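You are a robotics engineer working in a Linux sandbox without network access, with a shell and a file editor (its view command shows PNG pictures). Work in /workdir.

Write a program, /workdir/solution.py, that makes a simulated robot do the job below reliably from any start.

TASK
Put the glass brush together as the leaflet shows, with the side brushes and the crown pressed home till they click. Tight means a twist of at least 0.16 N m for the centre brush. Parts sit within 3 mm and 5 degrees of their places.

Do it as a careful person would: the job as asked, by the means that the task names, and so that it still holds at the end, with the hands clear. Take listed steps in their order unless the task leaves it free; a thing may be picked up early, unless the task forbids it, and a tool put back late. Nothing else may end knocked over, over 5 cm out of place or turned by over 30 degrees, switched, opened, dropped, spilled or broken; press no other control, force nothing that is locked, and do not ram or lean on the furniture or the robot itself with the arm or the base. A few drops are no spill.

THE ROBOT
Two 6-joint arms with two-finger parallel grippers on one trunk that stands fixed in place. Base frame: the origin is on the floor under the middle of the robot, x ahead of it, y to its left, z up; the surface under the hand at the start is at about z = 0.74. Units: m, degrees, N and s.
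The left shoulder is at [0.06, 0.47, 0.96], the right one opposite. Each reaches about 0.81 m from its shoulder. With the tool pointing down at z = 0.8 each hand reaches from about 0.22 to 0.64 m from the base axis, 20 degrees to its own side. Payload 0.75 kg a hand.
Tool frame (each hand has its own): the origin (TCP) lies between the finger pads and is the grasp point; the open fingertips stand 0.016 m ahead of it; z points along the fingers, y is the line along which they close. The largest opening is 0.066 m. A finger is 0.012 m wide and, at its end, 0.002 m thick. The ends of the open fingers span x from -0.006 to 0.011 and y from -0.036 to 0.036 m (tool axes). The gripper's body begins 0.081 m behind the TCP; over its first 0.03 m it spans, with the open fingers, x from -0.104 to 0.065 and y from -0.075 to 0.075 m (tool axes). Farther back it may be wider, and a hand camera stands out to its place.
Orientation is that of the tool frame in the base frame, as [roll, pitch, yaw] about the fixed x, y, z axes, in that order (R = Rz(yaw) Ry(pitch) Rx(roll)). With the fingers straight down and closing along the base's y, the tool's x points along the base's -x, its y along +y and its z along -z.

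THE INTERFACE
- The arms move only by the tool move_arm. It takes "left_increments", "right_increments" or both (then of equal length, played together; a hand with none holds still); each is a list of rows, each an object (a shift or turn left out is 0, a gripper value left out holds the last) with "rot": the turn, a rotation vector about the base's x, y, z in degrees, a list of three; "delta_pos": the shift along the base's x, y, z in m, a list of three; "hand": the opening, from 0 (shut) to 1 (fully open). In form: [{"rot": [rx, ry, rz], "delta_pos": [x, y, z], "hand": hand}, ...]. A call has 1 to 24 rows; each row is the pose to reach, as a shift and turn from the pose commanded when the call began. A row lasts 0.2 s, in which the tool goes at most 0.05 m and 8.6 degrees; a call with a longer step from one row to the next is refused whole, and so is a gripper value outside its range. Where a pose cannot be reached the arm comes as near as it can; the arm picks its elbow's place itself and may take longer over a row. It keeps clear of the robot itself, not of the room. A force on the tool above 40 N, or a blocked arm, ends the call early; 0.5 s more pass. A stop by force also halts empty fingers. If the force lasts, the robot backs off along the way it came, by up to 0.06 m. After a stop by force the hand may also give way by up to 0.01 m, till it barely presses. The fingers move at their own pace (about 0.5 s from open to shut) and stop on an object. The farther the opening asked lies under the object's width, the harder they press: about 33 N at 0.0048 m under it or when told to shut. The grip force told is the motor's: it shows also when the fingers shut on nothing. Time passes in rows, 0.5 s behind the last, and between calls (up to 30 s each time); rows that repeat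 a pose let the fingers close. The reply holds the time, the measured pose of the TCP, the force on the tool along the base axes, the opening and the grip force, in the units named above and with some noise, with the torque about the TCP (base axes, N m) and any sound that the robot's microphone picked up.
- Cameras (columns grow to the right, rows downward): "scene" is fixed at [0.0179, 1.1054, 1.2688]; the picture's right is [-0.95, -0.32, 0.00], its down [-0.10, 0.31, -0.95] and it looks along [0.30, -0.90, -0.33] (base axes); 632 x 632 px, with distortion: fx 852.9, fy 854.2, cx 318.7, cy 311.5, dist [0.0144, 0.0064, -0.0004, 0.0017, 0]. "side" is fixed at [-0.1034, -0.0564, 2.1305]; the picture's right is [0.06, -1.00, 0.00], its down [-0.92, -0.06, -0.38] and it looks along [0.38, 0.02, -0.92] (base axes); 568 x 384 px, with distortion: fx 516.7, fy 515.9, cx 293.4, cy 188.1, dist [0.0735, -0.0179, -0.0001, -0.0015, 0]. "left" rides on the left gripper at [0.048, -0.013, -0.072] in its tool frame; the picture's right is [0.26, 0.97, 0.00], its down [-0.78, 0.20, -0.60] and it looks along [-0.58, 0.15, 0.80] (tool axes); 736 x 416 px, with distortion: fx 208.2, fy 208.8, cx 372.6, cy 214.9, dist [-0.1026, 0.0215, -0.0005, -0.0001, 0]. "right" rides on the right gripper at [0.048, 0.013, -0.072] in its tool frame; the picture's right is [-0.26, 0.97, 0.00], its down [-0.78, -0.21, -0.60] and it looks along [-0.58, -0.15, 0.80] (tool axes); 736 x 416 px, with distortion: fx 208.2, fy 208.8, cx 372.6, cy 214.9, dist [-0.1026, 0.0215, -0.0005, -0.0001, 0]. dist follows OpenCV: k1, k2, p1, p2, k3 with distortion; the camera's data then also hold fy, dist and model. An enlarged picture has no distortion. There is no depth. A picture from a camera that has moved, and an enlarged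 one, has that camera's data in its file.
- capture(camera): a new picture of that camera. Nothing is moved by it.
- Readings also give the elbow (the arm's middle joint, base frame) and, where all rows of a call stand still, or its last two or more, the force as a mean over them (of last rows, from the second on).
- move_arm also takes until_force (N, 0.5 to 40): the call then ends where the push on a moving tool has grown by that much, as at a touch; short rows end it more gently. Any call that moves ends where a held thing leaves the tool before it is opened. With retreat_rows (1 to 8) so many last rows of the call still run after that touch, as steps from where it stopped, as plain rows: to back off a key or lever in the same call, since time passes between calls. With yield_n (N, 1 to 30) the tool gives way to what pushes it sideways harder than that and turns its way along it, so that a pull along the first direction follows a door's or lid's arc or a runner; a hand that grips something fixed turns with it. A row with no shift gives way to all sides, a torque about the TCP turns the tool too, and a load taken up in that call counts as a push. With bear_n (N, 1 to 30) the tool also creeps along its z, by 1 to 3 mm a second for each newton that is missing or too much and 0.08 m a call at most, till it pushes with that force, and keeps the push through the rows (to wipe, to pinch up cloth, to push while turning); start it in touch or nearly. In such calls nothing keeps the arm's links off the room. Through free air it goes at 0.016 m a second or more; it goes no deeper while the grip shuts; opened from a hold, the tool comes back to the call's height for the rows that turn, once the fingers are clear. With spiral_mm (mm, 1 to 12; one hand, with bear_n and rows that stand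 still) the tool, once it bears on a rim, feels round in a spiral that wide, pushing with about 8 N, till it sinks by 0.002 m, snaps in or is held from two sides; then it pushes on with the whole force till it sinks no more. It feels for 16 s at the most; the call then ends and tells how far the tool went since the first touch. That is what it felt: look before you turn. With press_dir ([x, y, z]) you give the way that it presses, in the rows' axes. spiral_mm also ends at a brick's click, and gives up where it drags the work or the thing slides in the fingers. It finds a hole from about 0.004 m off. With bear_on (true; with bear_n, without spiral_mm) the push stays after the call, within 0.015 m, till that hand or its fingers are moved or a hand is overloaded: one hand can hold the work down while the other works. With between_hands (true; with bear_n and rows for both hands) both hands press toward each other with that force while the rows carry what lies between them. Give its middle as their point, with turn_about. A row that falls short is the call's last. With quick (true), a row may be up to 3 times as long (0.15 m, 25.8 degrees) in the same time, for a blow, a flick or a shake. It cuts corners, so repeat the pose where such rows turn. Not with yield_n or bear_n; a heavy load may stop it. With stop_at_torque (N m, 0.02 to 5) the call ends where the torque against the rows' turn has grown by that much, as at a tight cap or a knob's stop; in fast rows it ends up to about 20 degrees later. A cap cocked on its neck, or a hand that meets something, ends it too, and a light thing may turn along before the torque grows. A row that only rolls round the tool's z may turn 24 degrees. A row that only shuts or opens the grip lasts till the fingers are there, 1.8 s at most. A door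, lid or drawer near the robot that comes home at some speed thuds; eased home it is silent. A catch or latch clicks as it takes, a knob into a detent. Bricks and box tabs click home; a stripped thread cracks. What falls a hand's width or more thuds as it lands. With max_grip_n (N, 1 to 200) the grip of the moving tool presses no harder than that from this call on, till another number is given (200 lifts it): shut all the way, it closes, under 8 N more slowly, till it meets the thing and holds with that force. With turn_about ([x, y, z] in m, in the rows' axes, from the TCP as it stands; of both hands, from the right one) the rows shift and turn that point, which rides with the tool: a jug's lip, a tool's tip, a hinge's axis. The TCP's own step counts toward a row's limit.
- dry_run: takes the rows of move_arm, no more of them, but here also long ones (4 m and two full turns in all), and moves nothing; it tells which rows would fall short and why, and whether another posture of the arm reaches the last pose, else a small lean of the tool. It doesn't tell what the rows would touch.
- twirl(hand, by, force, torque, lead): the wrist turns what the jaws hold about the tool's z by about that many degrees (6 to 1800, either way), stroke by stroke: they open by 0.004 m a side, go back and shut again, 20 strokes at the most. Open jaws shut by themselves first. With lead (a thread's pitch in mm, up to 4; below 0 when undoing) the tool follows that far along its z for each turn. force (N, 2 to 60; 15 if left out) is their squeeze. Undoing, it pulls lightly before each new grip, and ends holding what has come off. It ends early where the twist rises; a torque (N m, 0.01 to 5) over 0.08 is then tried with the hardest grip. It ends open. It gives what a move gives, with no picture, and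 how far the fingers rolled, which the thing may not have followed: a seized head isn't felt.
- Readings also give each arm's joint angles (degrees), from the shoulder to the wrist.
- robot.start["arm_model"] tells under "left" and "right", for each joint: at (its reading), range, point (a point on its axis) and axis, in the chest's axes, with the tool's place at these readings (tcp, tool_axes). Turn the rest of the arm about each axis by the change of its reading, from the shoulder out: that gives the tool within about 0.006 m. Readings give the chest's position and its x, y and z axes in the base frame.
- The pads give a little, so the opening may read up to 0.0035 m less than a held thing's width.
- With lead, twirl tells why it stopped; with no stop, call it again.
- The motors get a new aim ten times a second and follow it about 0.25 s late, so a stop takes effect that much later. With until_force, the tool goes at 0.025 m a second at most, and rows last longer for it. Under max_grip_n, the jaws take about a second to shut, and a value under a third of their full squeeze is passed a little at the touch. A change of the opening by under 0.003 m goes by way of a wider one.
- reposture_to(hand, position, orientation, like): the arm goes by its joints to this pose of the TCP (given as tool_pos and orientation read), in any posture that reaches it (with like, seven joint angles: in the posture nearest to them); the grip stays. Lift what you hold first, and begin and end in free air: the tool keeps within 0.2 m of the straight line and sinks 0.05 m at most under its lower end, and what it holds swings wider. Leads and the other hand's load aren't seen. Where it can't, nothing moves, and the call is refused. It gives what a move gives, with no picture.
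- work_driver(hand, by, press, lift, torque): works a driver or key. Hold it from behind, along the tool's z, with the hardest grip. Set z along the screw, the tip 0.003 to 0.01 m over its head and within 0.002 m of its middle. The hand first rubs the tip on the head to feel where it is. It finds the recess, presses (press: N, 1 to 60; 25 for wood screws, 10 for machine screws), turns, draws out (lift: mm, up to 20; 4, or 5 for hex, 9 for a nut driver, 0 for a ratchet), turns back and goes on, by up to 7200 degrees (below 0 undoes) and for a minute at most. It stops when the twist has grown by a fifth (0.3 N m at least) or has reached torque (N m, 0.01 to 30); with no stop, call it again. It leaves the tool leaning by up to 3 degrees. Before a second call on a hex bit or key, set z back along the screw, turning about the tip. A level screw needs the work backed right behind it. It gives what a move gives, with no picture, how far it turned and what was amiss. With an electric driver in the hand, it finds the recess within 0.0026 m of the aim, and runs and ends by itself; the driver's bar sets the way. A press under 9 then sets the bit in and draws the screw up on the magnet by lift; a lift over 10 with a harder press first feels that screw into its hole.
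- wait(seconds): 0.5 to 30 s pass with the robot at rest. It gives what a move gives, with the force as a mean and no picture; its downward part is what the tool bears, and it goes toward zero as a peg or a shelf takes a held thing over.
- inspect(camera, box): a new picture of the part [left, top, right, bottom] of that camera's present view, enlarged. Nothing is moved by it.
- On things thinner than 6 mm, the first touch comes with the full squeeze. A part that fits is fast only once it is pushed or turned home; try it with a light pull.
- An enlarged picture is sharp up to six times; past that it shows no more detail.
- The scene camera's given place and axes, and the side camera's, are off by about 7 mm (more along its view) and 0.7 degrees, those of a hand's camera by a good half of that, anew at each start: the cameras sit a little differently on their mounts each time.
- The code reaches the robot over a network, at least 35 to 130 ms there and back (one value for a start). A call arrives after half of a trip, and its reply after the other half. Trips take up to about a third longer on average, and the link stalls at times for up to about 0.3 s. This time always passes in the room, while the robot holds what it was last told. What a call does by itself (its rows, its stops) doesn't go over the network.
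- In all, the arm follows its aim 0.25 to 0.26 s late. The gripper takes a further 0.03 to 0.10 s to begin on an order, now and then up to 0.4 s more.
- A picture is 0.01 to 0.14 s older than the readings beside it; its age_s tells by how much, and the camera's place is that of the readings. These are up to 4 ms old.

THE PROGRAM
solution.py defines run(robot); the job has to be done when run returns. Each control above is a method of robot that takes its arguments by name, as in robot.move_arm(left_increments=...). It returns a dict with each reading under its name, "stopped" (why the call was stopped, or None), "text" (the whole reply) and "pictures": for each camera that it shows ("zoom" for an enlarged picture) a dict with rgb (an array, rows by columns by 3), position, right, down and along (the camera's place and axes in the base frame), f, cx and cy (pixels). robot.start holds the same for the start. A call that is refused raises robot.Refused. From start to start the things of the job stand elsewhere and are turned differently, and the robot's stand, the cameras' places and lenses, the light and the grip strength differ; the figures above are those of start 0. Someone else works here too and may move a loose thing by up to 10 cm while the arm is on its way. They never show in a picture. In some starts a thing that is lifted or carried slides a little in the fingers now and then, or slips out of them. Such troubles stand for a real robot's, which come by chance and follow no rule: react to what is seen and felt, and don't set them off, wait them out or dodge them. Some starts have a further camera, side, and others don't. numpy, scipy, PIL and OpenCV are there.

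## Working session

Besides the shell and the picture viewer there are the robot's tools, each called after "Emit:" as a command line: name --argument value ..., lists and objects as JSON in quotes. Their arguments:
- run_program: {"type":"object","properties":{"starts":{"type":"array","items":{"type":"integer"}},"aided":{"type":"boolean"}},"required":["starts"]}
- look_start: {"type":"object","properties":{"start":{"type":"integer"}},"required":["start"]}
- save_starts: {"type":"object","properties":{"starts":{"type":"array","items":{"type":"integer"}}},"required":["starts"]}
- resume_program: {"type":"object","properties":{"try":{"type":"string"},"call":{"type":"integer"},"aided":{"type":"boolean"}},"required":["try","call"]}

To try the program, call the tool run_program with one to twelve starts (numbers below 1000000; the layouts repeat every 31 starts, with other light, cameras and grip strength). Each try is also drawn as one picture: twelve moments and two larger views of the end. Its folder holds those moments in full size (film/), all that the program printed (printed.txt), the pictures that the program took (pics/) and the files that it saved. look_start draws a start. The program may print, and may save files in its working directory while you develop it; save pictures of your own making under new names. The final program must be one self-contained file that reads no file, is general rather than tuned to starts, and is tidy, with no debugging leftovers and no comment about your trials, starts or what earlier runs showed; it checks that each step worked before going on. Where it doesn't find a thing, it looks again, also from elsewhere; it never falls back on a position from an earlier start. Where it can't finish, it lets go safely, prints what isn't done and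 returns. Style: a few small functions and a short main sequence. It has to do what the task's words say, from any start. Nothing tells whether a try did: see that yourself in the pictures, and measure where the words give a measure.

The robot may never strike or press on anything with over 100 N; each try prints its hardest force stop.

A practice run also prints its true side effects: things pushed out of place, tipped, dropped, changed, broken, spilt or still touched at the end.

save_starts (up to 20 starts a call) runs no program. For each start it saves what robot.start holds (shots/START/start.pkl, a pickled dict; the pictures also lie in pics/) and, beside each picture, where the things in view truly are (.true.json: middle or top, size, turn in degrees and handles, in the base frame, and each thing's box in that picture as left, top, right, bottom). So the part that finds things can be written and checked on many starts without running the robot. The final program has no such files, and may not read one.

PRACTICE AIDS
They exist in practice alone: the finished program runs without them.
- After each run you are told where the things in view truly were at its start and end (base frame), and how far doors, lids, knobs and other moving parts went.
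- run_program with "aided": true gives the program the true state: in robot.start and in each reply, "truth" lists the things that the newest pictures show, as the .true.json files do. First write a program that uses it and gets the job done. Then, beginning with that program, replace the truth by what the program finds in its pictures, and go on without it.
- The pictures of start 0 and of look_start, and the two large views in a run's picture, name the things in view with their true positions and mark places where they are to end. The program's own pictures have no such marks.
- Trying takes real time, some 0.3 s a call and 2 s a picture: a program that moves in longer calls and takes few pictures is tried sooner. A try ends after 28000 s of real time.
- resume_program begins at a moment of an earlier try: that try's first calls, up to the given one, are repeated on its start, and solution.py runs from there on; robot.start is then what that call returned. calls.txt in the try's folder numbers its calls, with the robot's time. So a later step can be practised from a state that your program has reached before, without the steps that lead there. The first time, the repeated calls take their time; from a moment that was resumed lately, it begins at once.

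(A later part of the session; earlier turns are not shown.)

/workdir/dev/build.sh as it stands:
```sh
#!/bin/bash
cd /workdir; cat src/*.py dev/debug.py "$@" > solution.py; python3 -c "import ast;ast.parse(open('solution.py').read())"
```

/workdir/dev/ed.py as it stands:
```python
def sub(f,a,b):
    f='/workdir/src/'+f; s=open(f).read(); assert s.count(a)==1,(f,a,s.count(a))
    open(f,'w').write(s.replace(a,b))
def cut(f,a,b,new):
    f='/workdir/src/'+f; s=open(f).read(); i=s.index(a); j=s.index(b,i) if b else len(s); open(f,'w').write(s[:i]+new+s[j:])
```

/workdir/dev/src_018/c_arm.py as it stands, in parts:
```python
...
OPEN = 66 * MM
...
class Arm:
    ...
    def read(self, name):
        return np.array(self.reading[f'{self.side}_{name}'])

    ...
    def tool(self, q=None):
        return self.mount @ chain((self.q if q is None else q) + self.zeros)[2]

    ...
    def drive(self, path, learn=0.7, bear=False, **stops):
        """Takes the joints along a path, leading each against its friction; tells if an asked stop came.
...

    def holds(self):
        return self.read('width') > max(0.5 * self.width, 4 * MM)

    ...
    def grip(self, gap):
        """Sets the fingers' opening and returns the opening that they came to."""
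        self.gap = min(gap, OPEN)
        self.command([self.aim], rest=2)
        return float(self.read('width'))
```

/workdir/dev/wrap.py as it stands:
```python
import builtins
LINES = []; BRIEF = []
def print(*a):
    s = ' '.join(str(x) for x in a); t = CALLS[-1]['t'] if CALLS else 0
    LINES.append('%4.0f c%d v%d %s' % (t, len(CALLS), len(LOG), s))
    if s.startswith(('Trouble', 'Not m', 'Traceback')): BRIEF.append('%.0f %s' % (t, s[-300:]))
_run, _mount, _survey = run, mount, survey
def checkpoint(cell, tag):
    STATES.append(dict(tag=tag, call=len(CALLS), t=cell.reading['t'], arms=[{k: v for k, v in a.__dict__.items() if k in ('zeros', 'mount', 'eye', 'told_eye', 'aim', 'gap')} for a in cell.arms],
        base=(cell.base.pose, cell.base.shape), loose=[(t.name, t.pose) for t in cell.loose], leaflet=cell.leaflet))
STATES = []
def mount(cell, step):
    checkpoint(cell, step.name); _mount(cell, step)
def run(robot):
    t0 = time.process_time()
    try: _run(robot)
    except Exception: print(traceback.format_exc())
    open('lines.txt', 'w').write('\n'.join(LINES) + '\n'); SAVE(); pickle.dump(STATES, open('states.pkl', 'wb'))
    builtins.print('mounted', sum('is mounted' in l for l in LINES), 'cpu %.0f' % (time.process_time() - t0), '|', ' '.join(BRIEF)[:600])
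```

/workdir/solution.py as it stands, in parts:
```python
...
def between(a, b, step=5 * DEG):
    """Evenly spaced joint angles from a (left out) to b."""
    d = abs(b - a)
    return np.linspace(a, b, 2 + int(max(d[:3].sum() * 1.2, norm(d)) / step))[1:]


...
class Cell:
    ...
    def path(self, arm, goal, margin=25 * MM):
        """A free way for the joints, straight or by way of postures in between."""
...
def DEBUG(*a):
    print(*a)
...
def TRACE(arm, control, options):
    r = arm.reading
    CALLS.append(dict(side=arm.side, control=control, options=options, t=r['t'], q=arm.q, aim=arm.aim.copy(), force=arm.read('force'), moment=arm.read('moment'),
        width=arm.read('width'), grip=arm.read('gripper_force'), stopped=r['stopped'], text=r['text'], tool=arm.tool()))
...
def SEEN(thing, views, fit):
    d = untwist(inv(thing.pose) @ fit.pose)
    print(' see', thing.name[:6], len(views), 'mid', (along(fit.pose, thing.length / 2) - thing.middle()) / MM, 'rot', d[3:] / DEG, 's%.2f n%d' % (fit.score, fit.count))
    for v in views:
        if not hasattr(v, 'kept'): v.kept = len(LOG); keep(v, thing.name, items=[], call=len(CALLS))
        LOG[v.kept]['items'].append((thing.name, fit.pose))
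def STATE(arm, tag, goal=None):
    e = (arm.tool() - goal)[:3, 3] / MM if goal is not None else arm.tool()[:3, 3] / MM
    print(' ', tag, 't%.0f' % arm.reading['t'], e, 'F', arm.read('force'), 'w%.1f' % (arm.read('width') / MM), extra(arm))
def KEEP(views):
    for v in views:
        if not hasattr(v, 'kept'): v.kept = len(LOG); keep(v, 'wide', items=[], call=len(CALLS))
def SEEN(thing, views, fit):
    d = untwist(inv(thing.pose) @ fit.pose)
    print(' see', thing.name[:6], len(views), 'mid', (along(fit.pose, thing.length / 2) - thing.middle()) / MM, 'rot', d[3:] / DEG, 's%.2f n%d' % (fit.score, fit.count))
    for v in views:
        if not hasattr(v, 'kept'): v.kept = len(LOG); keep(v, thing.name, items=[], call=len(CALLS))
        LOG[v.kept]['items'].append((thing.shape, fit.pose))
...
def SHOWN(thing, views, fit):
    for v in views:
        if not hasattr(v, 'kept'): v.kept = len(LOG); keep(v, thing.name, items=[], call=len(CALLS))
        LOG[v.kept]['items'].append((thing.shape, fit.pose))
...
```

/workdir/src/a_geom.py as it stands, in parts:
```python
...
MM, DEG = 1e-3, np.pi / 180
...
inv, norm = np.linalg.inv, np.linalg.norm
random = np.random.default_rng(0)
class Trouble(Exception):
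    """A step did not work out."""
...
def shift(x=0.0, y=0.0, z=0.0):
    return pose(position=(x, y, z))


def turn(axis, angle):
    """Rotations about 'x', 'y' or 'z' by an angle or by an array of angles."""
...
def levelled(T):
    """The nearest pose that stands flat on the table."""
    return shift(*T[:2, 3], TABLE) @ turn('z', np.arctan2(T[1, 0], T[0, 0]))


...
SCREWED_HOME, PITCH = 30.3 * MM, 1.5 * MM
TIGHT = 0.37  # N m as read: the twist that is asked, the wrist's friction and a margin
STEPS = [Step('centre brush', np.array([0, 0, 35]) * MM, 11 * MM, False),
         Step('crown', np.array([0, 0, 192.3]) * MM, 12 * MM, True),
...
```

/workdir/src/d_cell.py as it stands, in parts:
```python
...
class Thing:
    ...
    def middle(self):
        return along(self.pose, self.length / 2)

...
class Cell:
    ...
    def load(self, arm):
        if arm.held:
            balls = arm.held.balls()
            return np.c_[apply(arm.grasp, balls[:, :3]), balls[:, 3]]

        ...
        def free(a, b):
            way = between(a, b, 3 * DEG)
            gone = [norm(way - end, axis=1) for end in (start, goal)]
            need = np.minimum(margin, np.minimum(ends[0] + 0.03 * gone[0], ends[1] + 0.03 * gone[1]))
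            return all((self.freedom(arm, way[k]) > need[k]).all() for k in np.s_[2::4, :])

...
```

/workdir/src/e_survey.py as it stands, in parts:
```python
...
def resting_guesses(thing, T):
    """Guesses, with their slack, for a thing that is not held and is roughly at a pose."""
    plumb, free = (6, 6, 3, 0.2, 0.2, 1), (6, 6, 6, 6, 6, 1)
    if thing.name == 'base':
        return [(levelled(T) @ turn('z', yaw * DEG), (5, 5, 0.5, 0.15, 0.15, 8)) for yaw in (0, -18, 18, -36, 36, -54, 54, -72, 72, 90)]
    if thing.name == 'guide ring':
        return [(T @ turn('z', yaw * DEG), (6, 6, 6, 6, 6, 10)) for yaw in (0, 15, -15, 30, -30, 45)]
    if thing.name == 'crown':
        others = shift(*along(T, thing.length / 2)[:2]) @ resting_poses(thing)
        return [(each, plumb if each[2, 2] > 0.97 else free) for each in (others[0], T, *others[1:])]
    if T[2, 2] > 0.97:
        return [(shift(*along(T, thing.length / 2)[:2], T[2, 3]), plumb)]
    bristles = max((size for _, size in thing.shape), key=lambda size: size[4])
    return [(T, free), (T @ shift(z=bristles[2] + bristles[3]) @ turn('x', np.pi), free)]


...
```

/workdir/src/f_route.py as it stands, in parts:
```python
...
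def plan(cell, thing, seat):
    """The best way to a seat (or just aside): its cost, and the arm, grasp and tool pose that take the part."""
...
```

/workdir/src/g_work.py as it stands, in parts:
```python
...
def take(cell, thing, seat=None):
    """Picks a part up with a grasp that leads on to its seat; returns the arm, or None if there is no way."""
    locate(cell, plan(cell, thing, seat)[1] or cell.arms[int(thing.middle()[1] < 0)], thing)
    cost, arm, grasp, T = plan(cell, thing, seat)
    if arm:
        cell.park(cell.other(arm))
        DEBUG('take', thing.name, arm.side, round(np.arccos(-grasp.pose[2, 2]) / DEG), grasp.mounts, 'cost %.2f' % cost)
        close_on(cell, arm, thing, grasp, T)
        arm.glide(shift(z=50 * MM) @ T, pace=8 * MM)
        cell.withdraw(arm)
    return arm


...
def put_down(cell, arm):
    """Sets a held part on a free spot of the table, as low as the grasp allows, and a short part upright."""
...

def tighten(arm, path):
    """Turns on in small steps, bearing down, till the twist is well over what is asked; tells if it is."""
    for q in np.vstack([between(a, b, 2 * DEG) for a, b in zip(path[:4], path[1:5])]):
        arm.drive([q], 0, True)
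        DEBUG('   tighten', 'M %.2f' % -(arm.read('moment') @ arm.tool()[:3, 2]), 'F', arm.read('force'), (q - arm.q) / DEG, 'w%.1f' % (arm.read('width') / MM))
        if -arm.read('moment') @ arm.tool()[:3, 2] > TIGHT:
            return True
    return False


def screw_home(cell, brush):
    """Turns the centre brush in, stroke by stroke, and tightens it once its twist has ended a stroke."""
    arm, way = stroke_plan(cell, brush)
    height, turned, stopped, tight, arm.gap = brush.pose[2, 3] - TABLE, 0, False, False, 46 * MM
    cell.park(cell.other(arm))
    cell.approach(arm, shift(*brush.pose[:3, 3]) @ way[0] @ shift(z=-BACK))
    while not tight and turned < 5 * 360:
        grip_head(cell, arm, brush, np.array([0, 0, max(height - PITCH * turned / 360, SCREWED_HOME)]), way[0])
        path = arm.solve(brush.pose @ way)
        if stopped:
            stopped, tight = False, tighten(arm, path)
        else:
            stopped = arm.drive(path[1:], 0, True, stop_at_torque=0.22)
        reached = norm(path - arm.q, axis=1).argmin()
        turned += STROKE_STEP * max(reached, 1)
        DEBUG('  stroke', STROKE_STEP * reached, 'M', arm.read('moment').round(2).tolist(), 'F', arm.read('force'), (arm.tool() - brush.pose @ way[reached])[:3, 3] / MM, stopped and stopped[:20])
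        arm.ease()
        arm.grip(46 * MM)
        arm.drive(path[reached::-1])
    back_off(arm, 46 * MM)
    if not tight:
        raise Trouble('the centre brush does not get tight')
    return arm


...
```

```bash
cd /workdir && cat > /tmp/turns.py <<'E'
import pickle, sys, glob, re, numpy as np
from scipy.spatial.transform import Rotation as R
for d in sorted(glob.glob('runs/01[89]_start*')):
    try: C = pickle.load(open(d+'/calls.pkl','rb'))
    except Exception as e: continue
    L = open(d+'/lines.txt').read().split('\n')
    s = [l for l in L if ' strokes ' in l]
    if not s: continue
    c0 = int(re.search(r' c(\d+)', s[0]).group(1))
    i0 = L.index(s[0]); i1 = next(i for i in range(i0, len(L)) if 'above seat' in L[i])
    c1 = int(re.search(r' c(\d+)', L[i1]).group(1))
    side = s[0].split()[4]
    baserot = sum(float(re.search(r'rot \[(.*?)\]', l).group(1).split()[2]) for l in L[i0:i1] if 'see base' in l)
    tot = 0; prev = None; out = []; free = []
    for c in C[c0:c1]:
        if c['side'] != side: continue
        closed = c['width'] < 0.034
        if prev is not None and closed and prev['width'] < 0.034:
            r = R.from_matrix(c['tool'][:3,:3] @ prev['tool'][:3,:3].T).as_rotvec()
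            tot += -np.degrees(r[2])
            m = -c['moment'] @ c['tool'][:3,2]
            if abs(r[2]) > 0.3 and not c['stopped']: free.append(m)
            if c['stopped'] or (out and abs(r[2])>0.01): out.append('%s%.0f:%.2f' % ('S' if c['stopped'] else '', tot, m))
        prev = c
    print(d[5:], s[0].split()[4:], 'base %.1f' % baserot, 'free %.2f..%.2f' % (min(free), max(free)), ' '.join(out))
E
python3 /tmp/turns.py
```

```text
018_start0 ['right', '0', '19'] base 0.3 free 0.05..0.12 S1077:-0.38 1076:-0.07 1077:0.29 1079:0.42
018_start10 ['right', '0', '19'] base 1.2 free 0.04..0.10 S1089:-0.35 1088:-0.11 1090:0.33
018_start11 ['right', '20', '19'] base -2.3 free -0.04..0.13 S1080:-0.12
018_start12 ['right', '0', '19'] base -0.1 free -0.01..0.06 S1084:-0.35 1083:-0.05 1084:0.38
018_start13 ['right', '0', '19'] base 1.4 free 0.02..0.09 S1090:-0.36 1089:0.01 1090:0.37
018_start14 ['right', '0', '19'] base 1.2 free -0.01..0.11 S1091:-0.37 1090:-0.04 1091:0.32
018_start3 ['right', '0', '19'] base 0.5 free 0.04..0.13 S1096:-0.34 1096:0.46
018_start4 ['right', '0', '19'] base 0.2 free 0.01..0.09 S1083:-0.29 1082:-0.05 1083:0.40
018_start5 ['right', '0', '19'] base 0.6 free 0.05..0.12 S1071:-0.31 1070:-0.10 1071:0.33
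018_start6 ['right', '30', '14'] base -4.2 free -0.04..0.08 S1119:-0.20 1120:0.19
018_start8 ['right', '0', '19'] base -0.2 free 0.04..0.10 S1074:-0.33 1074:-0.18 1075:0.33
018_start9 ['left', '30', '14'] base -0.3 free -0.07..0.12 S1094:-0.15 1095:0.30
019_start101 ['right', '0', '19'] base 0.5 free 0.04..0.11 S1099:-0.28 1098:-0.10
019_start11 ['right', '20', '19'] base -1.8 free -0.04..0.09 S1099:-0.15 1098:0.07 1099:0.16 1100:0.25 1102:0.21 1103:0.39
019_start15 ['right', '0', '19'] base 0.5 free 0.03..0.09 S1113:-0.31 1112:-0.12 1113:0.24 1114:0.34 1116:0.42
019_start32 ['right', '20', '19'] base 0.7 free -0.02..0.17 S1078:-0.24 1077:-0.00 1078:0.29 1079:0.40
019_start33 ['right', '0', '19'] base 1.2 free -0.01..0.09 S1131:-0.35 1130:-0.01 1132:0.35 1134:0.31 1135:0.33 1138:0.30 1139:0.34 1142:0.24 1143:0.28 1145:0.30 1146:0.30 1148:0.37
019_start38 ['right', '0', '19'] base -0.1 free 0.04..0.11 S1076:-0.31 1076:-0.29 1077:0.35 1078:0.35 1080:0.32 1081:0.41
019_start4 ['right', '0', '19'] base 0.8 free -0.03..0.09 S1086:-0.32 1086:-0.12 1087:0.24 1088:0.40
019_start41 ['right', '0', '19'] base 0.8 free 0.03..0.10 S1088:-0.36 1087:-0.02 1088:0.34 1090:0.22 1091:0.37
019_start43 ['right', '0', '19'] base -1.3 free -0.01..0.10 S1200:-0.37 1202:0.37 1204:0.55
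019_start68 ['right', '30', '14'] base -12.2 free -0.09..0.15 S1092:-0.12 1091:-0.00 1092:0.07 1093:0.15 1094:0.15 1095:0.14 1097:0.14 1097:0.21 1098:0.25 1100:0.27 1101:0.31 1102:0.31 1103:0.31 1104:0.38
```

```bash
cd /workdir && ls runs/019_start68 && cat runs/019_start68/printed.txt | head -20; grep -n "stopped in row" -m2 runs/019_start68/lines.txt | cut -c1-200; python3 - <<'E'
import pickle
C=pickle.load(open('runs/019_start68/calls.pkl','rb'))
for c in C:
    if c['stopped']: print(c['text'])
E
```

```text
calls.pkl
calls.txt
film
film.png
lines.txt
log.pkl
pics
printed.txt
solution.py
states.pkl
mounted 7 cpu 116 | 
46: 622 c185 v27   stroke 64.8 M [-0.39, -0.11, -0.36] F [1.2 4.9 5.2] [ 0.3  0.4 -0.1] stopped in row 10 (r
t: 621.6
left_tool_pos: [0.3249, 0.3994, 1.1188]
left_orientation: [-179.9, 15.5, 165.1]
left_force: [0.2, 0.0, 0.1]
left_moment: [0.01, 0.02, 0.03]
left_width: 0.066
left_gripper_force: 0.1
left_joint angles: [14.9, -25.3, 0.0, 104.8, 0.1, 85.0, -0.1]
left_elbow: [-0.012, 0.4889, 1.257]
right_tool_pos: [0.4395, 0.0062, 0.9236]
right_orientation: [179.5, 28.5, -148.7]
right_force: [1.2, 4.9, 5.2]
right_moment: [-0.39, -0.11, -0.36]
right_width: 0.0288
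right_gripper_force: 33.7
right_joint angles: [54.9, 36.7, 0.0, 65.9, -13.5, 51.5, 29.4]
right_elbow: [0.1911, -0.2841, 1.1651]
right joints allow a turn about the tool's z of: [140.0, -200.0]
chest position: [-0.0002, -0.0001, 0.96]
chest axes: [[1.0, 0.0, 0.0002], [0.0, 1.0, 0.0001], [-0.0002, -0.0001, 1.0]]
stopped in row 10 (right hand): the torque grew by the amount asked; the commanded pose is now the measured one
```

```bash
cd /workdir && python3 - <<'E'
import pickle,glob,numpy as np
for d in sorted(glob.glob('runs/01[789]_start*')):
    try: C=pickle.load(open(d+'/calls.pkl','rb'))
    except: continue
    g=[float(c['grip']) for c in C if 0.027<c['width']<0.030 and c['grip']>5]
    print(d[5:], '%.1f'%np.median(g) if g else None, end=' | ')
E
echo; sed -n '/strokes/,/above seat/p' runs/019_start33/lines.txt | grep -v "see" | cut -c1-150;  sed -n '/strokes/,/above seat/p' runs/019_start43/lines.txt | grep -v "see" | cut -c1-150
```

```text
017_start0 30.0 | 017_start1 33.1 | 017_start2 22.0 | 017_start3 33.0 | 017_start6 None | 017_start7 33.0 | 018_start0 33.0 | 018_start10 27.1 | 018_start11 22.9 | 018_start12 32.9 | 018_start13 25.0 | 018_start14 28.0 | 018_start3 33.1 | 018_start4 32.9 | 018_start5 32.9 | 018_start6 21.0 | 018_start8 23.0 | 018_start9 21.0 | 019_start101 31.0 | 019_start11 23.0 | 019_start15 33.0 | 019_start32 33.0 | 019_start33 23.0 | 019_start38 24.1 | 019_start4 33.0 | 019_start41 33.0 | 019_start43 31.0 | 019_start68 33.0 | 
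 405 c106 v15 strokes right 0 19
 437 c116 v16   stroke 129.6 M [-0.16, -0.01, 0.07] F [1.8 2.2 9.2] [ 0.5 -0.1 -0.8] None
 454 c124 v17   stroke 129.6 M [-0.33, 0.2, 0.09] F [ 2.1  1.5 16.6] [0.8 0.1 0.5] None
 470 c130 v18   stroke 129.6 M [-0.33, 0.41, 0.09] F [ 9.7  8.6 16.8] [ 0.7  0.3 -1.3] None
 489 c138 v19   stroke 129.6 M [-0.44, 0.09, 0.04] F [13.9 11.3  7.8] [ 0.1 -1.  -0.1] None
 504 c144 v20   stroke 129.6 M [-0.09, -0.09, 0.09] F [-1.  -0.6  5.9] [ 0.3 -0.2 -1.7] None
 521 c150 v21   stroke 129.6 M [0.23, -0.26, -0.01] F [-12.7 -10.4   4.4] [ 0.4 -0.  -1.4] None
 538 c157 v22   stroke 129.6 M [0.06, 0.31, 0.05] F [-2.5 -4.3 11.3] [ 0.7 -0.1 -1.7] None
 555 c163 v23   stroke 129.6 M [-0.34, 0.23, 0.07] F [10.8  7.4 10.5] [ 0.8  0.2 -0.8] None
 573 c171 v24   stroke 93.60000000000001 M [0.17, -0.13, -0.35] F [-3.2 -1.8  0.2] [ 0.4  1.1 -3. ] stopped in row 16 (r
 588 c179 v25    tighten M 0.35 F [11.2  6.7 16.5] [ 0.2  0.   1.6  0.  -1.2  1.6] w28.6
 589 c180 v25    tighten M 0.35 F [-9.5 -8.9 11.7] [ 0.2  0.   1.6  0.  -1.1  1.5] w28.6
 590 c181 v25    tighten M 0.31 F [ 6.6  1.9 19.7] [ 0.2 -0.1  1.7  0.1 -1.2  1.4] w28.8
 592 c182 v25    tighten M 0.33 F [ -9.3 -10.5   7.3] [ 0.1 -0.   1.7  0.2 -1.2  1.7] w28.8
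 593 c183 v25    tighten M 0.30 F [ 6.3  2.7 18.4] [ 0.1 -0.   1.6  0.3 -1.1  1.4] w28.8
 594 c184 v25    tighten M 0.34 F [ 6.   1.2 19. ] [ 0.2 -0.   1.7  0.2 -1.1  1.4] w28.8
 596 c185 v25    tighten M 0.24 F [-3.1 -6.1 11.8] [ 0.2 -0.   1.7  0.4 -1.1  1. ] w28.6
 597 c186 v25    tighten M 0.28 F [-0.3 -3.7 14.3] [ 0.2 -0.   1.7  0.5 -1.   0.9] w28.3
 599 c187 v25    tighten M 0.30 F [ 8.7  3.9 15.9] [ 0.2 -0.1  1.7  0.5 -1.   1.2] w28.3
 600 c188 v25    tighten M 0.30 F [13.   8.  16.2] [ 0.3  0.2  1.2  0.4 -0.5  1.6] w28.2
 601 c189 v25    tighten M 0.37 F [-6.9 -9.9 10.7] [ 0.3  0.2  1.2  0.5 -0.5  1.4] w28.3
 601 c189 v25   stroke 21.6 M [-0.02, 0.02, 0.37] F [-6.9 -9.9 10.7] [ 5.2 -1.5  8. ] False
 626 c198 v27   above seat -0.5
 404 c97 v15 strokes right 0 19
 435 c107 v16   stroke 129.6 M [-0.35, 0.31, 0.01] F [6.7 5.2 4.5] [-0.   0.4 -4.2] None
 453 c114 v17   stroke 129.6 M [-0.46, 0.36, 0.05] F [ 0.8  3.3 15.7] [ 0.9 -0.1 -1.1] None
 472 c122 v18   stroke 129.6 M [-0.63, 0.4, 0.02] F [ 5.9  6.6 19.7] [0.1 0.2 0.1] None
 490 c129 v19   stroke 129.6 M [-0.28, 0.42, 0.05] F [ 0.4  1.  10. ] [-0.7  0.2 -1.2] None
 510 c137 v20   stroke 129.6 M [-0.59, 0.41, 0.01] F [ 7.9  8.1 16.4] [ 1.1 -0.1 -0.7] None
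 528 c144 v21   stroke 129.6 M [-0.64, 0.32, 0.01] F [ 5.9  7.9 19.9] [ 0.3  0.1 -0.1] None
 545 c150 v22   stroke 129.6 M [-0.4, 0.13, 0.03] F [-3.1 -2.4 11.8] [ 0.6  0.3 -0.9] None
 562 c156 v23   stroke 129.6 M [-0.73, 0.5, -0.01] F [ 1.5  1.9 18.6] [-0.1  0.3 -1.1] None
 580 c163 v24   stroke 129.6 M [-0.16, -0.01, 0.1] F [-3.8 -3.6 10.5] [ 0.1  0.3 -0.9] None
 596 c171 v25   stroke 36.0 M [-0.4, 0.25, -0.37] F [7.7 7.5 5.4] [0. 1. 0.] stopped in row 6 (ri
 609 c179 v26    tighten M 0.36 F [-10.7 -15.4  -0.9] [ 0.1  0.1  0.1  0.2 -0.2  1.5] w28.7
 610 c180 v26    tighten M 0.37 F [-11.9 -15.8  -0.3] [ 0.1  0.   0.2  0.2 -0.3  1.4] w28.7
 612 c181 v26    tighten M 0.55 F [-10.5 -14.8   1.2] [ 0.  -0.1  0.3  0.2 -0.5  1.9] w28.7
 612 c181 v26   stroke 0.0 M [0.35, -0.35, 0.55] F [-10.5 -14.8   1.2] [ 0.7 -0.8  1.1] False
 636 c190 v28   above seat 0.1
```

```bash
cd /workdir && python3 - <<'E'
import pickle,glob,re,numpy as np
for d in sorted(glob.glob('runs/01[89]_start*')):
    C=pickle.load(open(d+'/calls.pkl','rb'))
    h=[(round(c['t']),re.search('heard:.*',c['text']).group(0)[7:]) for c in C if 'heard:' in c['text']]
    L=open(d+'/lines.txt').read()
    print(d[5:], h, re.findall(r'above seat (\S+)', L))
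E
```

```text
018_start0 [(671, 'snap'), (778, 'snap'), (969, 'snap'), (1144, 'snap'), (1276, 'snap')] ['-0.1', '-0.2', '0.8', '0.5', '0.9', '0.6', '0.0', '0.3']
018_start10 [(671, 'snap'), (778, 'snap'), (1023, 'snap'), (1194, 'snap'), (1459, 'snap')] ['-0.1', '-0.0', '0.7', '0.5', '0.3', '0.0', '0.1', '0.1']
018_start11 [] ['0.1', '0.0']
018_start12 [(731, 'snap'), (902, 'snap'), (1152, 'snap'), (1265, 'snap'), (1467, 'snap')] ['0.2', '-0.0', '1.1', '0.6', '0.3', '0.3', '0.4', '0.7']
018_start13 [(701, 'snap'), (816, 'snap'), (999, 'snap'), (1131, 'snap'), (1276, 'snap')] ['-0.1', '-0.0', '1.2', '0.5', '0.4', '0.0', '0.2', '0.2']
018_start14 [(685, 'snap'), (803, 'snap'), (997, 'snap'), (1172, 'snap'), (1307, 'snap')] ['-0.2', '0.2', '1.0', '0.1', '0.6', '0.2', '-0.1', '-0.1']
018_start3 [(719, 'snap'), (820, 'snap'), (928, 'snap'), (1095, 'snap'), (1202, 'snap')] ['-0.1', '0.2', '0.7', '0.2', '0.4', '0.2', '0.1', '0.1']
018_start4 [(671, 'snap'), (780, 'snap'), (902, 'snap'), (1249, 'snap'), (1356, 'snap')] ['-0.1', '-0.1', '0.2', '0.6', '0.9', '0.0', '0.3', '0.6']
018_start5 [(691, 'snap'), (861, 'snap'), (983, 'snap'), (1116, 'snap'), (1249, 'snap')] ['-0.1', '0.2', '0.7', '0.8', '0.3', '0.1', '0.0', '0.0']
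018_start6 [(715, 'snap'), (829, 'snap'), (952, 'snap'), (1148, 'snap'), (1304, 'snap')] ['-0.0', '-0.0', '1.1', '0.7', '0.5', '0.2', '0.8', '0.2']
018_start8 [(738, 'snap'), (845, 'snap'), (1035, 'snap'), (1169, 'snap'), (1265, 'snap')] ['-1.2', '0.3', '0.7', '0.6', '1.0', '0.2', '-0.2', '0.2']
018_start9 [(702, 'snap'), (816, 'snap'), (971, 'snap'), (1097, 'snap'), (1226, 'snap')] ['-0.2', '0.1', '0.4', '0.4', '0.1', '0.2', '-0.2', '-0.0']
019_start101 [(657, 'snap'), (765, 'snap'), (940, 'snap'), (1068, 'snap'), (1174, 'snap')] ['0.1', '-0.1', '0.8', '0.4', '0.1', '0.4', '0.2', '0.0']
019_start11 [(729, 'snap'), (859, 'snap'), (1055, 'snap'), (1179, 'snap'), (1359, 'snap')] ['-0.3', '0.0', '0.9', '0.6', '0.7', '0.3', '0.1', '0.2']
019_start15 [(713, 'snap'), (829, 'snap'), (1014, 'snap'), (1128, 'snap'), (1260, 'snap')] ['-0.2', '0.1', '1.0', '0.4', '0.1', '-0.0', '-0.3', '-0.0']
019_start32 [(836, 'snap'), (959, 'snap'), (1139, 'snap'), (1265, 'snap'), (1387, 'snap')] ['0.1', '0.0', '0.9', '0.1', '0.3', '0.4', '-0.2', '0.1']
019_start33 [(711, 'snap'), (894, 'snap'), (998, 'snap'), (1117, 'snap'), (1249, 'snap')] ['-0.5', '-0.5', '1.0', '0.7', '0.4', '0.1', '-0.0', '0.1']
019_start38 [(688, 'snap'), (864, 'snap'), (1044, 'snap'), (1180, 'snap'), (1311, 'snap')] ['-0.2', '0.1', '0.8', '0.6', '0.3', '0.2', '0.1', '0.2']
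019_start4 [(667, 'snap'), (800, 'snap'), (917, 'snap'), (1063, 'snap'), (1166, 'snap')] ['0.2', '-0.1', '0.1', '0.6', '1.5', '0.2', '-0.0', '-0.4']
019_start41 [(703, 'snap'), (820, 'snap'), (1022, 'snap'), (1177, 'snap'), (1288, 'snap')] ['-0.1', '-0.2', '0.8', '0.4', '0.2', '0.3', '0.1', '0.0']
019_start43 [(700, 'snap'), (884, 'snap'), (1054, 'snap'), (1210, 'snap'), (1327, 'snap')] ['-0.2', '0.1', '0.8', '0.6', '0.3', '0.2', '0.2', '0.1']
019_start68 [(753, 'snap'), (861, 'snap'), (968, 'snap'), (1146, 'snap'), (1333, 'snap')] ['0.1', '0.0', '0.9', '0.2', '0.2', '0.1', '0.2', '0.3']
```

```bash
cd /workdir && for s in 15 32 68; do echo == $s; grep -E " dip | miss |take|pass|down|press|mounted" runs/019_start$s/lines.txt | cut -c1-130 | awk '/miss/{m=m" "$5; next} {if(m!=""){print "      miss"m; m=""} print}' | grep -v press; done
```

```text
== 15
 329 c70 v10 take centre brush right 5 True cost 0.37
      miss 3.4 0.8 0.2
 387 c89 v13   dip t387 [-0.6 -0.2 -2.5] F [ 0.2 -1.7 -2.9] w28.8 
      miss 0.3
 390 c91 v13   dip t390 [-0.5 -0.4 -4.1] F [6.6 8.  2.8] w28.8 
 392 c92 v13   down t392 [-0.3  0.5  1. ] F [ 2.3  2.6 -1.4] w28.8 
 643 c189 v27 The centre brush is mounted.
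 652 c191 v29 take crown right 5 True cost 0.80
      miss 1.5 0.2
 701 c207 v32   dip t701 [-0.8 -0.6 -0.5] F [-5.6 -7.7 -4. ] w30.0 
      miss 0.8 0.1
 706 c210 v32   dip t706 [-0.1 -0.8 -2.1] F [-0.4 -0.2  0.7] w30.0 
      miss 0.4
 710 c212 v32   dip t710 [-0.9 -1.2 -2.7] F [-7.6 -7.5 -4.8] w30.0 
 712 c213 v32   down t712 [ 0.3 -0.6  3.1] F [ 8.7 10.1  2.1] w30.0 
 743 c223 v34 The crown is mounted.
 762 c226 v36 take red brush left 15 True cost 0.61
      miss 0.8 0.8 1.3 1.3 1.2 0.6
 823 c247 v39   dip t823 [-0.   0.5 -4.4] F [-3.9  5.4 -2. ] w16.6 
 825 c248 v39   down t825 [0.1 0.4 1.6] F [-3.4  7.2 -2.2] w16.6 
 860 c261 v41 The red brush is mounted.
 885 c267 v43 take red brush left 80 False cost 1.31
 904 c274 v44 pass 0
      miss 0.8 0.8 0.2
1005 c305 v49   dip t1005 [-1.8 -1.7 -2.1] F [-3.1 -3.9 -1.1] w16.6 
      miss 0.8 0.2
1010 c308 v49   dip t1010 [ 0.3  0.1 -3.6] F [5.6 3.7 3.8] w16.6 
1012 c309 v49   down t1012 [ 0.1 -1.2 -0.3] F [5.1 5.4 1.1] w16.6 
1043 c320 v51 The red brush is mounted.
1064 c324 v53 take blue brush left 35 True cost 1.11
      miss 0.4
1122 c341 v56   dip t1122 [ 0.3 -0.5 -3.7] F [ 3.3 -5.4 -0.8] w16.6 
1124 c342 v56   down t1124 [-0.2 -0.3  0.4] F [-2.1  4.8 -0.7] w16.6 
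1163 c355 v58 The blue brush is mounted.
1189 c360 v60 take blue brush left 30 True cost 0.94
      miss 1.9 0.3
1253 c379 v63   dip t1253 [-0.8  1.2 -3. ] F [ 7.7 -7.5  0.2] w16.6 
1255 c380 v63   down t1255 [-0.6  0.1  3.2] F [ 9.3 -9.5  1.9] w16.6 
1303 c395 v65 The blue brush is mounted.
1321 c398 v67 take guide ring right 30 True cost 1.08
      miss 2.6 0.8 0.7 0.8 0.3
1384 c419 v70   dip t1384 [-0.5 -0.2 -4.9] F [-1.2 -1.3 -0.6] w8.9 
1387 c420 v70   down t1387 [ 0.3 -0.   0.8] F [1.4 3.5 0.3] w8.9 
1415 c429 v72 The guide ring is mounted.
== 32
 322 c68 v10 take centre brush right 100 False cost 1.59
 342 c76 v11 pass 35
      miss 1.9 1.8 0.8 1.3 1.4 0.8 2.1 0.3
 449 c111 v16   dip t449 [-0.2  0.  -2.2] F [-6.7  9.2  1.1] w28.5 
      miss 0.8 1.2 1.4 0.9 0.9 0.7
 460 c118 v16   dip t460 [-0.6 -0.2 -4.8] F [ 3.8 -3.2 -0.1] w28.5 
 462 c119 v16   down t462 [ 0.2  0.4 -0.8] F [ 10.4 -14.3   2.8] w28.5 
 700 c213 v30 The centre brush is mounted.
 718 c217 v32 take crown right 15 True cost 1.03
      miss 0.4
 776 c233 v35   dip t776 [-0.5 -0.6 -1.1] F [-11.6 -10.9  -5. ] w30.9 
      miss 0.3
 780 c235 v35   dip t780 [-0.4  0.2 -2.2] F [ -9.1 -10.4  -6.8] w30.9 
      miss 1.5 1.7 0.7
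 786 c239 v35   dip t786 [-0.3  0.4 -0.7] F [ 0.5 -0.4 -1.3] w30.3 
      miss 1.1 1.0 1.8 1.1 0.1
 831 c255 v37   dip t831 [-0.6 -0.5 -5.9] F [0.9 2.2 0.6] w30.3 
 833 c256 v37   down t833 [-0.2  0.2  1.4] F [-3.7 -3.9 -2.4] w30.3 
 867 c268 v39 The crown is mounted.
 892 c272 v41 take red brush left 20 True cost 0.66
      miss 1.1 0.1
 947 c289 v44   dip t947 [-0.2  0.3 -2.1] F [-6.2 10.1 -3. ] w16.5 
      miss 1.9 1.5 0.9 1.8 0.4
 956 c295 v44   dip t956 [ 0.6 -0.8 -5.8] F [-6.2  8.4 -4.7] w16.5 
 959 c296 v44   down t959 [ 0.8 -1.4  1.4] F [  8.6 -13.9   5.7] w16.5 heard: snap
 996 c306 v46 The red brush is mounted.
1021 c311 v48 take red brush left 90 False cost 1.59
1039 c317 v49 pass 20
      miss 0.9 1.5 0.5
1137 c347 v54   dip t1137 [ 0.2 -0.  -5. ] F [-12.5  -8.1  -5.3] w16.5 
1139 c348 v54   down t1139 [-0.1 -0.5  0.5] F [ 3.5  1.3 -0.2] w16.5 heard: snap
1169 c357 v56 The red brush is mounted.
1203 c364 v58 take blue brush right 5 True cost 0.43
      miss 1.9 0.9 0.6
1262 c382 v61   dip t1262 [ 0.4 -0.2 -7. ] F [ 0.2  0.5 -2.2] w16.5 
1264 c383 v61   down t1264 [0.8 0.3 1. ] F [9.4 8.6 3. ] w16.5 
1297 c394 v63 The blue brush is mounted.
1317 c398 v65 take blue brush left 30 True cost 0.95
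      miss 2.0 0.7 0.7
1384 c418 v68   dip t1384 [ -0.2   0.8 -10. ] F [-8.3  7.5 -5.2] w16.5 
1386 c419 v68   down t1386 [-0.1 -0.4  1.2] F [ 5.9 -5.   1.9] w16.2 
1418 c430 v70 The blue brush is mounted.
1435 c433 v72 take guide ring right 0 True cost 1.60
      miss 0.7 1.4 0.6
1558 c463 v77   dip t1558 [-0.1 -0.7 -3.4] F [-7.2 -8.6 -3.8] w9.6 
1560 c464 v77   down t1560 [0.3 0.8 2.7] F [7.5 8.4 2.3] w9.6 
1600 c477 v79 The guide ring is mounted.
== 68
 327 c71 v10 take centre brush right 20 True cost 0.57
      miss 0.5
 377 c87 v13   dip t377 [-0.5  0.3 -5.4] F [ 1.5  1.1 -1.7] w28.5 
 379 c88 v13   down t379 [-0.3  0.2 -0.2] F [12.7 13.7  6.1] w28.5 
 676 c213 v30 The centre brush is mounted.
 698 c217 v32 take crown right 30 True cost 1.37
      miss 1.3 0.8 1.3 0.4
 747 c234 v35   dip t747 [-0.1 -0.3 -6.5] F [-1.4 -0.9 -2.1] w30.9 
 749 c235 v35   down t749 [0.7 0.  4.5] F [1.  1.2 0.8] w30.9 
 784 c248 v37 The crown is mounted.
 799 c250 v39 take red brush left 5 True cost 0.42
      miss 0.5
 854 c265 v42   dip t854 [ 0.4  0.4 -4.3] F [-0.5 -2.1 -0.2] w16.5 
 856 c266 v42   down t856 [ 0.9 -0.6  1.6] F [-7.6  7.5 -2.8] w16.5 
 893 c280 v44 The red brush is mounted.
 906 c282 v46 take red brush right 35 True cost 1.13
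      miss 0.8 0.6
 964 c300 v49   dip t964 [-0.4 -0.3 -7.9] F [ 9.6  7.3 -0.2] w16.5 
 966 c301 v49   down t966 [0.4 0.1 0.6] F [6.5 3.1 3. ] w16.5 
 995 c311 v51 The red brush is mounted.
1009 c313 v53 take blue brush left 90 False cost 1.25
1031 c321 v54 pass 5
      miss 1.3 0.8 1.4 2.4 1.3 2.5 1.0 0.5
1136 c355 v59   dip t1136 [ 0.2  0.2 -1.9] F [-4.3 -5.5  0.3] w16.5 
      miss 0.6 1.4 0.8 0.5
1144 c360 v59   dip t1144 [ 0.3  0.5 -6. ] F [ 9.5 13.9  2. ] w16.5 
1146 c361 v59   down t1146 [-0.3  0.  -0.8] F [ 3.1  4.4 -0.2] w16.5 heard: snap
1187 c372 v61 The blue brush is mounted.
1206 c375 v63 take blue brush left 20 True cost 0.88
      miss 1.7 0.3
1261 c390 v66   dip t1261 [ 0.  -1.  -0.9] F [-12.9  10.2  -3.7] w16.5 
      miss 0.9 0.7 1.7 1.3 0.5
1270 c396 v66   dip t1270 [-0.5 -1.6 -0.5] F [-7.   6.  -3.9] w16.5 
      miss 2.0 1.3 1.2 2.0 0.8 1.5 1.1 2.5 2.2 1.8
1286 c407 v66   dip t1286 [-0.4  0.5 -1. ] F [-5.1  2.4 -1.9] w16.5 
      miss 1.7 1.8 0.2
1327 c420 v68   dip t1327 [-0.8  1.1 -3.4] F [-2.4  2.3 -1.1] w16.5 
1329 c421 v68   down t1329 [-0.1  0.7  3.5] F [-12.9  10.6  -4.4] w16.5 
1356 c432 v70 The blue brush is mounted.
1374 c435 v72 take guide ring right 30 True cost 1.16
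      miss 2.3 0.9 1.4 0.5
1437 c456 v75   dip t1437 [ 0.4  0.2 -7.3] F [-0.1  0.7 -0.1] w9.9 
1439 c457 v75   down t1439 [0.7 0.3 0.1] F [6.5 6.6 0.7] w9.9 
1471 c467 v77 The guide ring is mounted.
```

```bash
cd /workdir && cp -r src dev/src_019 && export PYTHONPATH=$PYTHONPATH:dev && python3 - <<'E'
from ed import *
help(sub)
E
cat dev/ed.py; grep -nE "DEBUG|TRACE|SEEN|SHOWN|STATE|KEEP" src/*.py | cut -c1-110; awk 'length>130 && !/DEBUG/ {print FILENAME": "FNR": "length}' src/*.py
```

```text
Help on function sub in module ed:

sub(f, a, b)

def sub(f,a,b):
    f='/workdir/src/'+f; s=open(f).read(); assert s.count(a)==1,(f,a,s.count(a))
    open(f,'w').write(s.replace(a,b))
def cut(f,a,b,new):
    f='/workdir/src/'+f; s=open(f).read(); i=s.index(a); j=s.index(b,i) if b else len(s); open(f,'w').write(s[:i]+new+s[j:])
src/c_arm.py:113:        TRACE(self, control, options)
src/e_survey.py:73:    DEBUG('calib', np.sqrt((left ** 2).mean(0)), 'max', left.max(0), 'last', left[-1, :2], 
src/e_survey.py:166:        DEBUG(' find', thing.name[:6], len(views), along(fit.pose, thing.length / 2) / MM,
src/e_survey.py:167:        SHOWN(thing, near[:4], fit)
src/e_survey.py:185:        KEEP(views)
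src/g_work.py:8:    SEEN(thing, views, fit)
src/g_work.py:33:    SEEN(thing, views, fit)
src/g_work.py:40:    STATE(arm, 'grip', T)
src/g_work.py:64:        DEBUG('take', thing.name, arm.side, round(np.arccos(-grasp.pose[2, 2]) / DEG), grasp.
src/g_work.py:102:    DEBUG('pass', round(np.arccos(-grasp.pose[2, 2]) / DEG))
src/g_work.py:128:    DEBUG('put down', places[costs.argmin()][:3, 2:].T, 'cost %.1f' % costs.min())
src/g_work.py:158:        STATE(arm, 'press', T)
src/g_work.py:170:        DEBUG('   miss %.1f' % (miss / MM), (arm.tool() - T)[:3, 3] / MM)
src/g_work.py:174:    STATE(arm, 'dip', T)
src/g_work.py:197:                STATE(arm, 'down', T)
src/g_work.py:226:    DEBUG('  above seat %.1f' % (above_seat(cell, thing, step) / MM))
src/g_work.py:243:    DEBUG('strokes', arm.side, round(np.arccos(-way[0, 2, 2]) / DEG), len(way))
src/g_work.py:252:    SEEN(whole, views, fit)
src/g_work.py:266:        DEBUG('   tighten', 'M %.2f' % -(arm.read('moment') @ arm.tool()[:3, 2]), 'F', arm.r
src/g_work.py:287:        DEBUG('  stroke', STROKE_STEP * reached, 'M', arm.read('moment').round(2).tolist(), 
src/e_survey.py: 125: 136
```

```bash
cd /workdir && export PYTHONPATH=$PYTHONPATH:dev && python3 - <<'E'
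from ed import *
sub('a_geom.py', "TIGHT = 0.37  # N m as read: the twist that is asked, the wrist's friction and a margin\n",
 "TIGHT_PEAK, TIGHT_MEAN = 0.37, 0.27  # N m as read: the twist that is asked, the wrist's friction and a margin\n")
sub('c_arm.py', """    def holds(self):
""", """    def twisting(self):
        \"\"\"How hard the wrist turns the tool clockwise.\"\"\"
        return -self.read('moment') @ self.tool()[:3, 2]

    def holds(self):
""")
cut('g_work.py', "def tighten(arm, path):", "def screw_home", '''def tighten(arm, path):
    """Turns on in small steps, bearing down, till the twist is well over what is asked; tells if it is."""
    twists = []
    for q in np.vstack([between(a, b, 2 * DEG) for a, b in zip(path[:4], path[1:5])]):
        arm.drive([q], 0, True)
        twists.append(arm.twisting())
        DEBUG('   tighten', 'M %.2f' % twists[-1], 'F', arm.read('force'), (q - arm.q) / DEG, 'w%.1f' % (arm.read('width') / MM))
        if twists[-1] > TIGHT_PEAK or sum(twists[-6:]) / 6 > TIGHT_MEAN:
            return True
    return False


''')
sub('g_work.py', "stopped = arm.drive(path[1:], 0, True, stop_at_torque=0.22)\n", "stopped = arm.drive(path[1:], 0, True, stop_at_torque=0.22) or arm.twisting() > 0.22\n")
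sub('g_work.py', "/ MM, stopped and stopped[:20])", "/ MM, str(stopped)[:20])")
sub('e_survey.py', """        return [(levelled(T) @ turn('z', yaw * DEG), (5, 5, 0.5, 0.15, 0.15, 8)) for yaw in (0, -18, 18, -36, 36, -54, 54, -72, 72, 90)]
""", """        yaws = sorted(range(-72, 91, 18), key=abs)
        return [(levelled(T) @ turn('z', yaw * DEG), (5, 5, 0.5, 0.15, 0.15, 8)) for yaw in yaws]
""")
E
cat > dev/final.sh <<'E'
#!/bin/bash
cd /workdir; cat src/*.py | grep -vE '^\s*(DEBUG|TRACE|SEEN|SHOWN|STATE|KEEP)\(' > solution.py
python3 - <<'P'
import ast, re, collections
s = open('solution.py').read(); t = ast.parse(s)
names = collections.Counter(re.findall(r'\w+', s))
for n in ast.walk(t):
    if isinstance(n, (ast.FunctionDef, ast.ClassDef)):
        if names[n.name] < 2 and n.name not in ('__init__', 'run'): print('unused', n.name)
    if isinstance(n, ast.FunctionDef):
        st = {x.id for x in ast.walk(n) if isinstance(x, ast.Name) and isinstance(x.ctx, ast.Store)} | {a.arg for a in n.args.args}
        ld = {x.id for x in ast.walk(n) if isinstance(x, ast.Name) and isinstance(x.ctx, ast.Load)}
        if st - ld - {'_', 'self'}: print('unused in', n.name, st - ld - {'_', 'self'})
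    if isinstance(n, ast.Assign) and n in t.body:
        for x in ast.walk(n.targets[0]):
            if isinstance(x, ast.Name) and names[x.id] < 2: print('unused', x.id)
    if isinstance(n, (ast.Import, ast.ImportFrom)):
        for a in n.names:
            if names[a.asname or a.name] < 2: print('unused', a.name)
print(len(s.split('\n')), 'lines; longest', max(map(len, s.split('\n'))))
P
E
chmod +x dev/final.sh; dev/final.sh; awk 'length>120' solution.py | wc -l
```

```text
unused in take {'cost'}
1423 lines; longest 129
14
```

```bash
cd /workdir && export PYTHONPATH=$PYTHONPATH:dev && python3 - <<'E'
from ed import *
sub('g_work.py', "    cost, arm, grasp, T = plan(cell, thing, seat)\n", "    _, arm, grasp, T = plan(cell, thing, seat)\n")
sub('g_work.py', "grasp.mounts, 'cost %.2f' % cost)", "grasp.mounts)")
E
cat > dev/faults.py <<'E'
# ---- synthetic faults
KINDS = ['before', 'after', 'drop', 'slide', 'putdown', 'nopress', 'base', 'room']
FAULT = dict(kind=None, plan=None, k=-1, step=None)
frng = None
def due(kind):
    if FAULT['kind'] == kind:
        FAULT['kind'] = None; print('Trouble-FAULT', kind, FAULT['step'].name); return True
def jog(thing, far):
    a = frng.uniform(0, 2 * np.pi); m = thing.middle()
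    thing.pose = shift(far * np.cos(a), far * np.sin(a)) @ shift(*m) @ turn('z', frng.uniform(-20, 20) * DEG) @ shift(*-m) @ thing.pose
_mount2, _locate, _take, _set_in, _press = mount, locate, take, set_in, press
def mount(cell, step):
    global frng
    if FAULT['plan'] is None:
        frng = np.random.default_rng(int(abs(cell.robot.start['left_tool_pos'][0]) * 1e4) + SALT)
        FAULT['plan'] = list(frng.permutation(KINDS * 2)[:7])
    if step is not FAULT['step']:
        FAULT['k'] += 1; FAULT['step'] = step; FAULT['kind'] = FAULT['plan'][FAULT['k']]
    _mount2(cell, step)
def locate(cell, arm, thing):
    if due('before'): jog(thing, frng.uniform(0.03, 0.1))
    _locate(cell, arm, thing)
    if due('after'): jog(thing, frng.uniform(0.02, 0.08))
def take(cell, thing, seat=None):
    if due('room'): return None
    arm = _take(cell, thing, seat)
    if arm and due('drop'):
        arm.grip(OPEN); arm.grip(0)
    if arm and due('slide'):
        pads = shift(z=8 * MM); arm.grasp = pads @ turn('y', frng.choice([-1, 1]) * frng.uniform(8, 20) * DEG) @ shift(frng.uniform(-5, 5) * MM, 0, frng.uniform(-8, 0) * MM) @ inv(pads) @ arm.grasp
    if arm and due('base'): jog(cell.base, frng.uniform(0.01, 0.05))
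    return arm
def set_in(cell, arm, step):
    if due('putdown'):
        name = arm.held.name; put_down(cell, arm); raise Trouble('test put down of the ' + name)
    _set_in(cell, arm, step)
def press(arm, T, clicks):
    if clicks and due('nopress'): return True
    return _press(arm, T, clicks)
SALT = 0
E
sed -i "s/' '.join(BRIEF)\[:600\]/' '.join(BRIEF).replace('Trouble-FAULT', 'F').replace('Trouble: ', '')[:900]/" dev/wrap.py
dev/build.sh dev/wrap.py dev/faults.py
```

```text
(no output)
```

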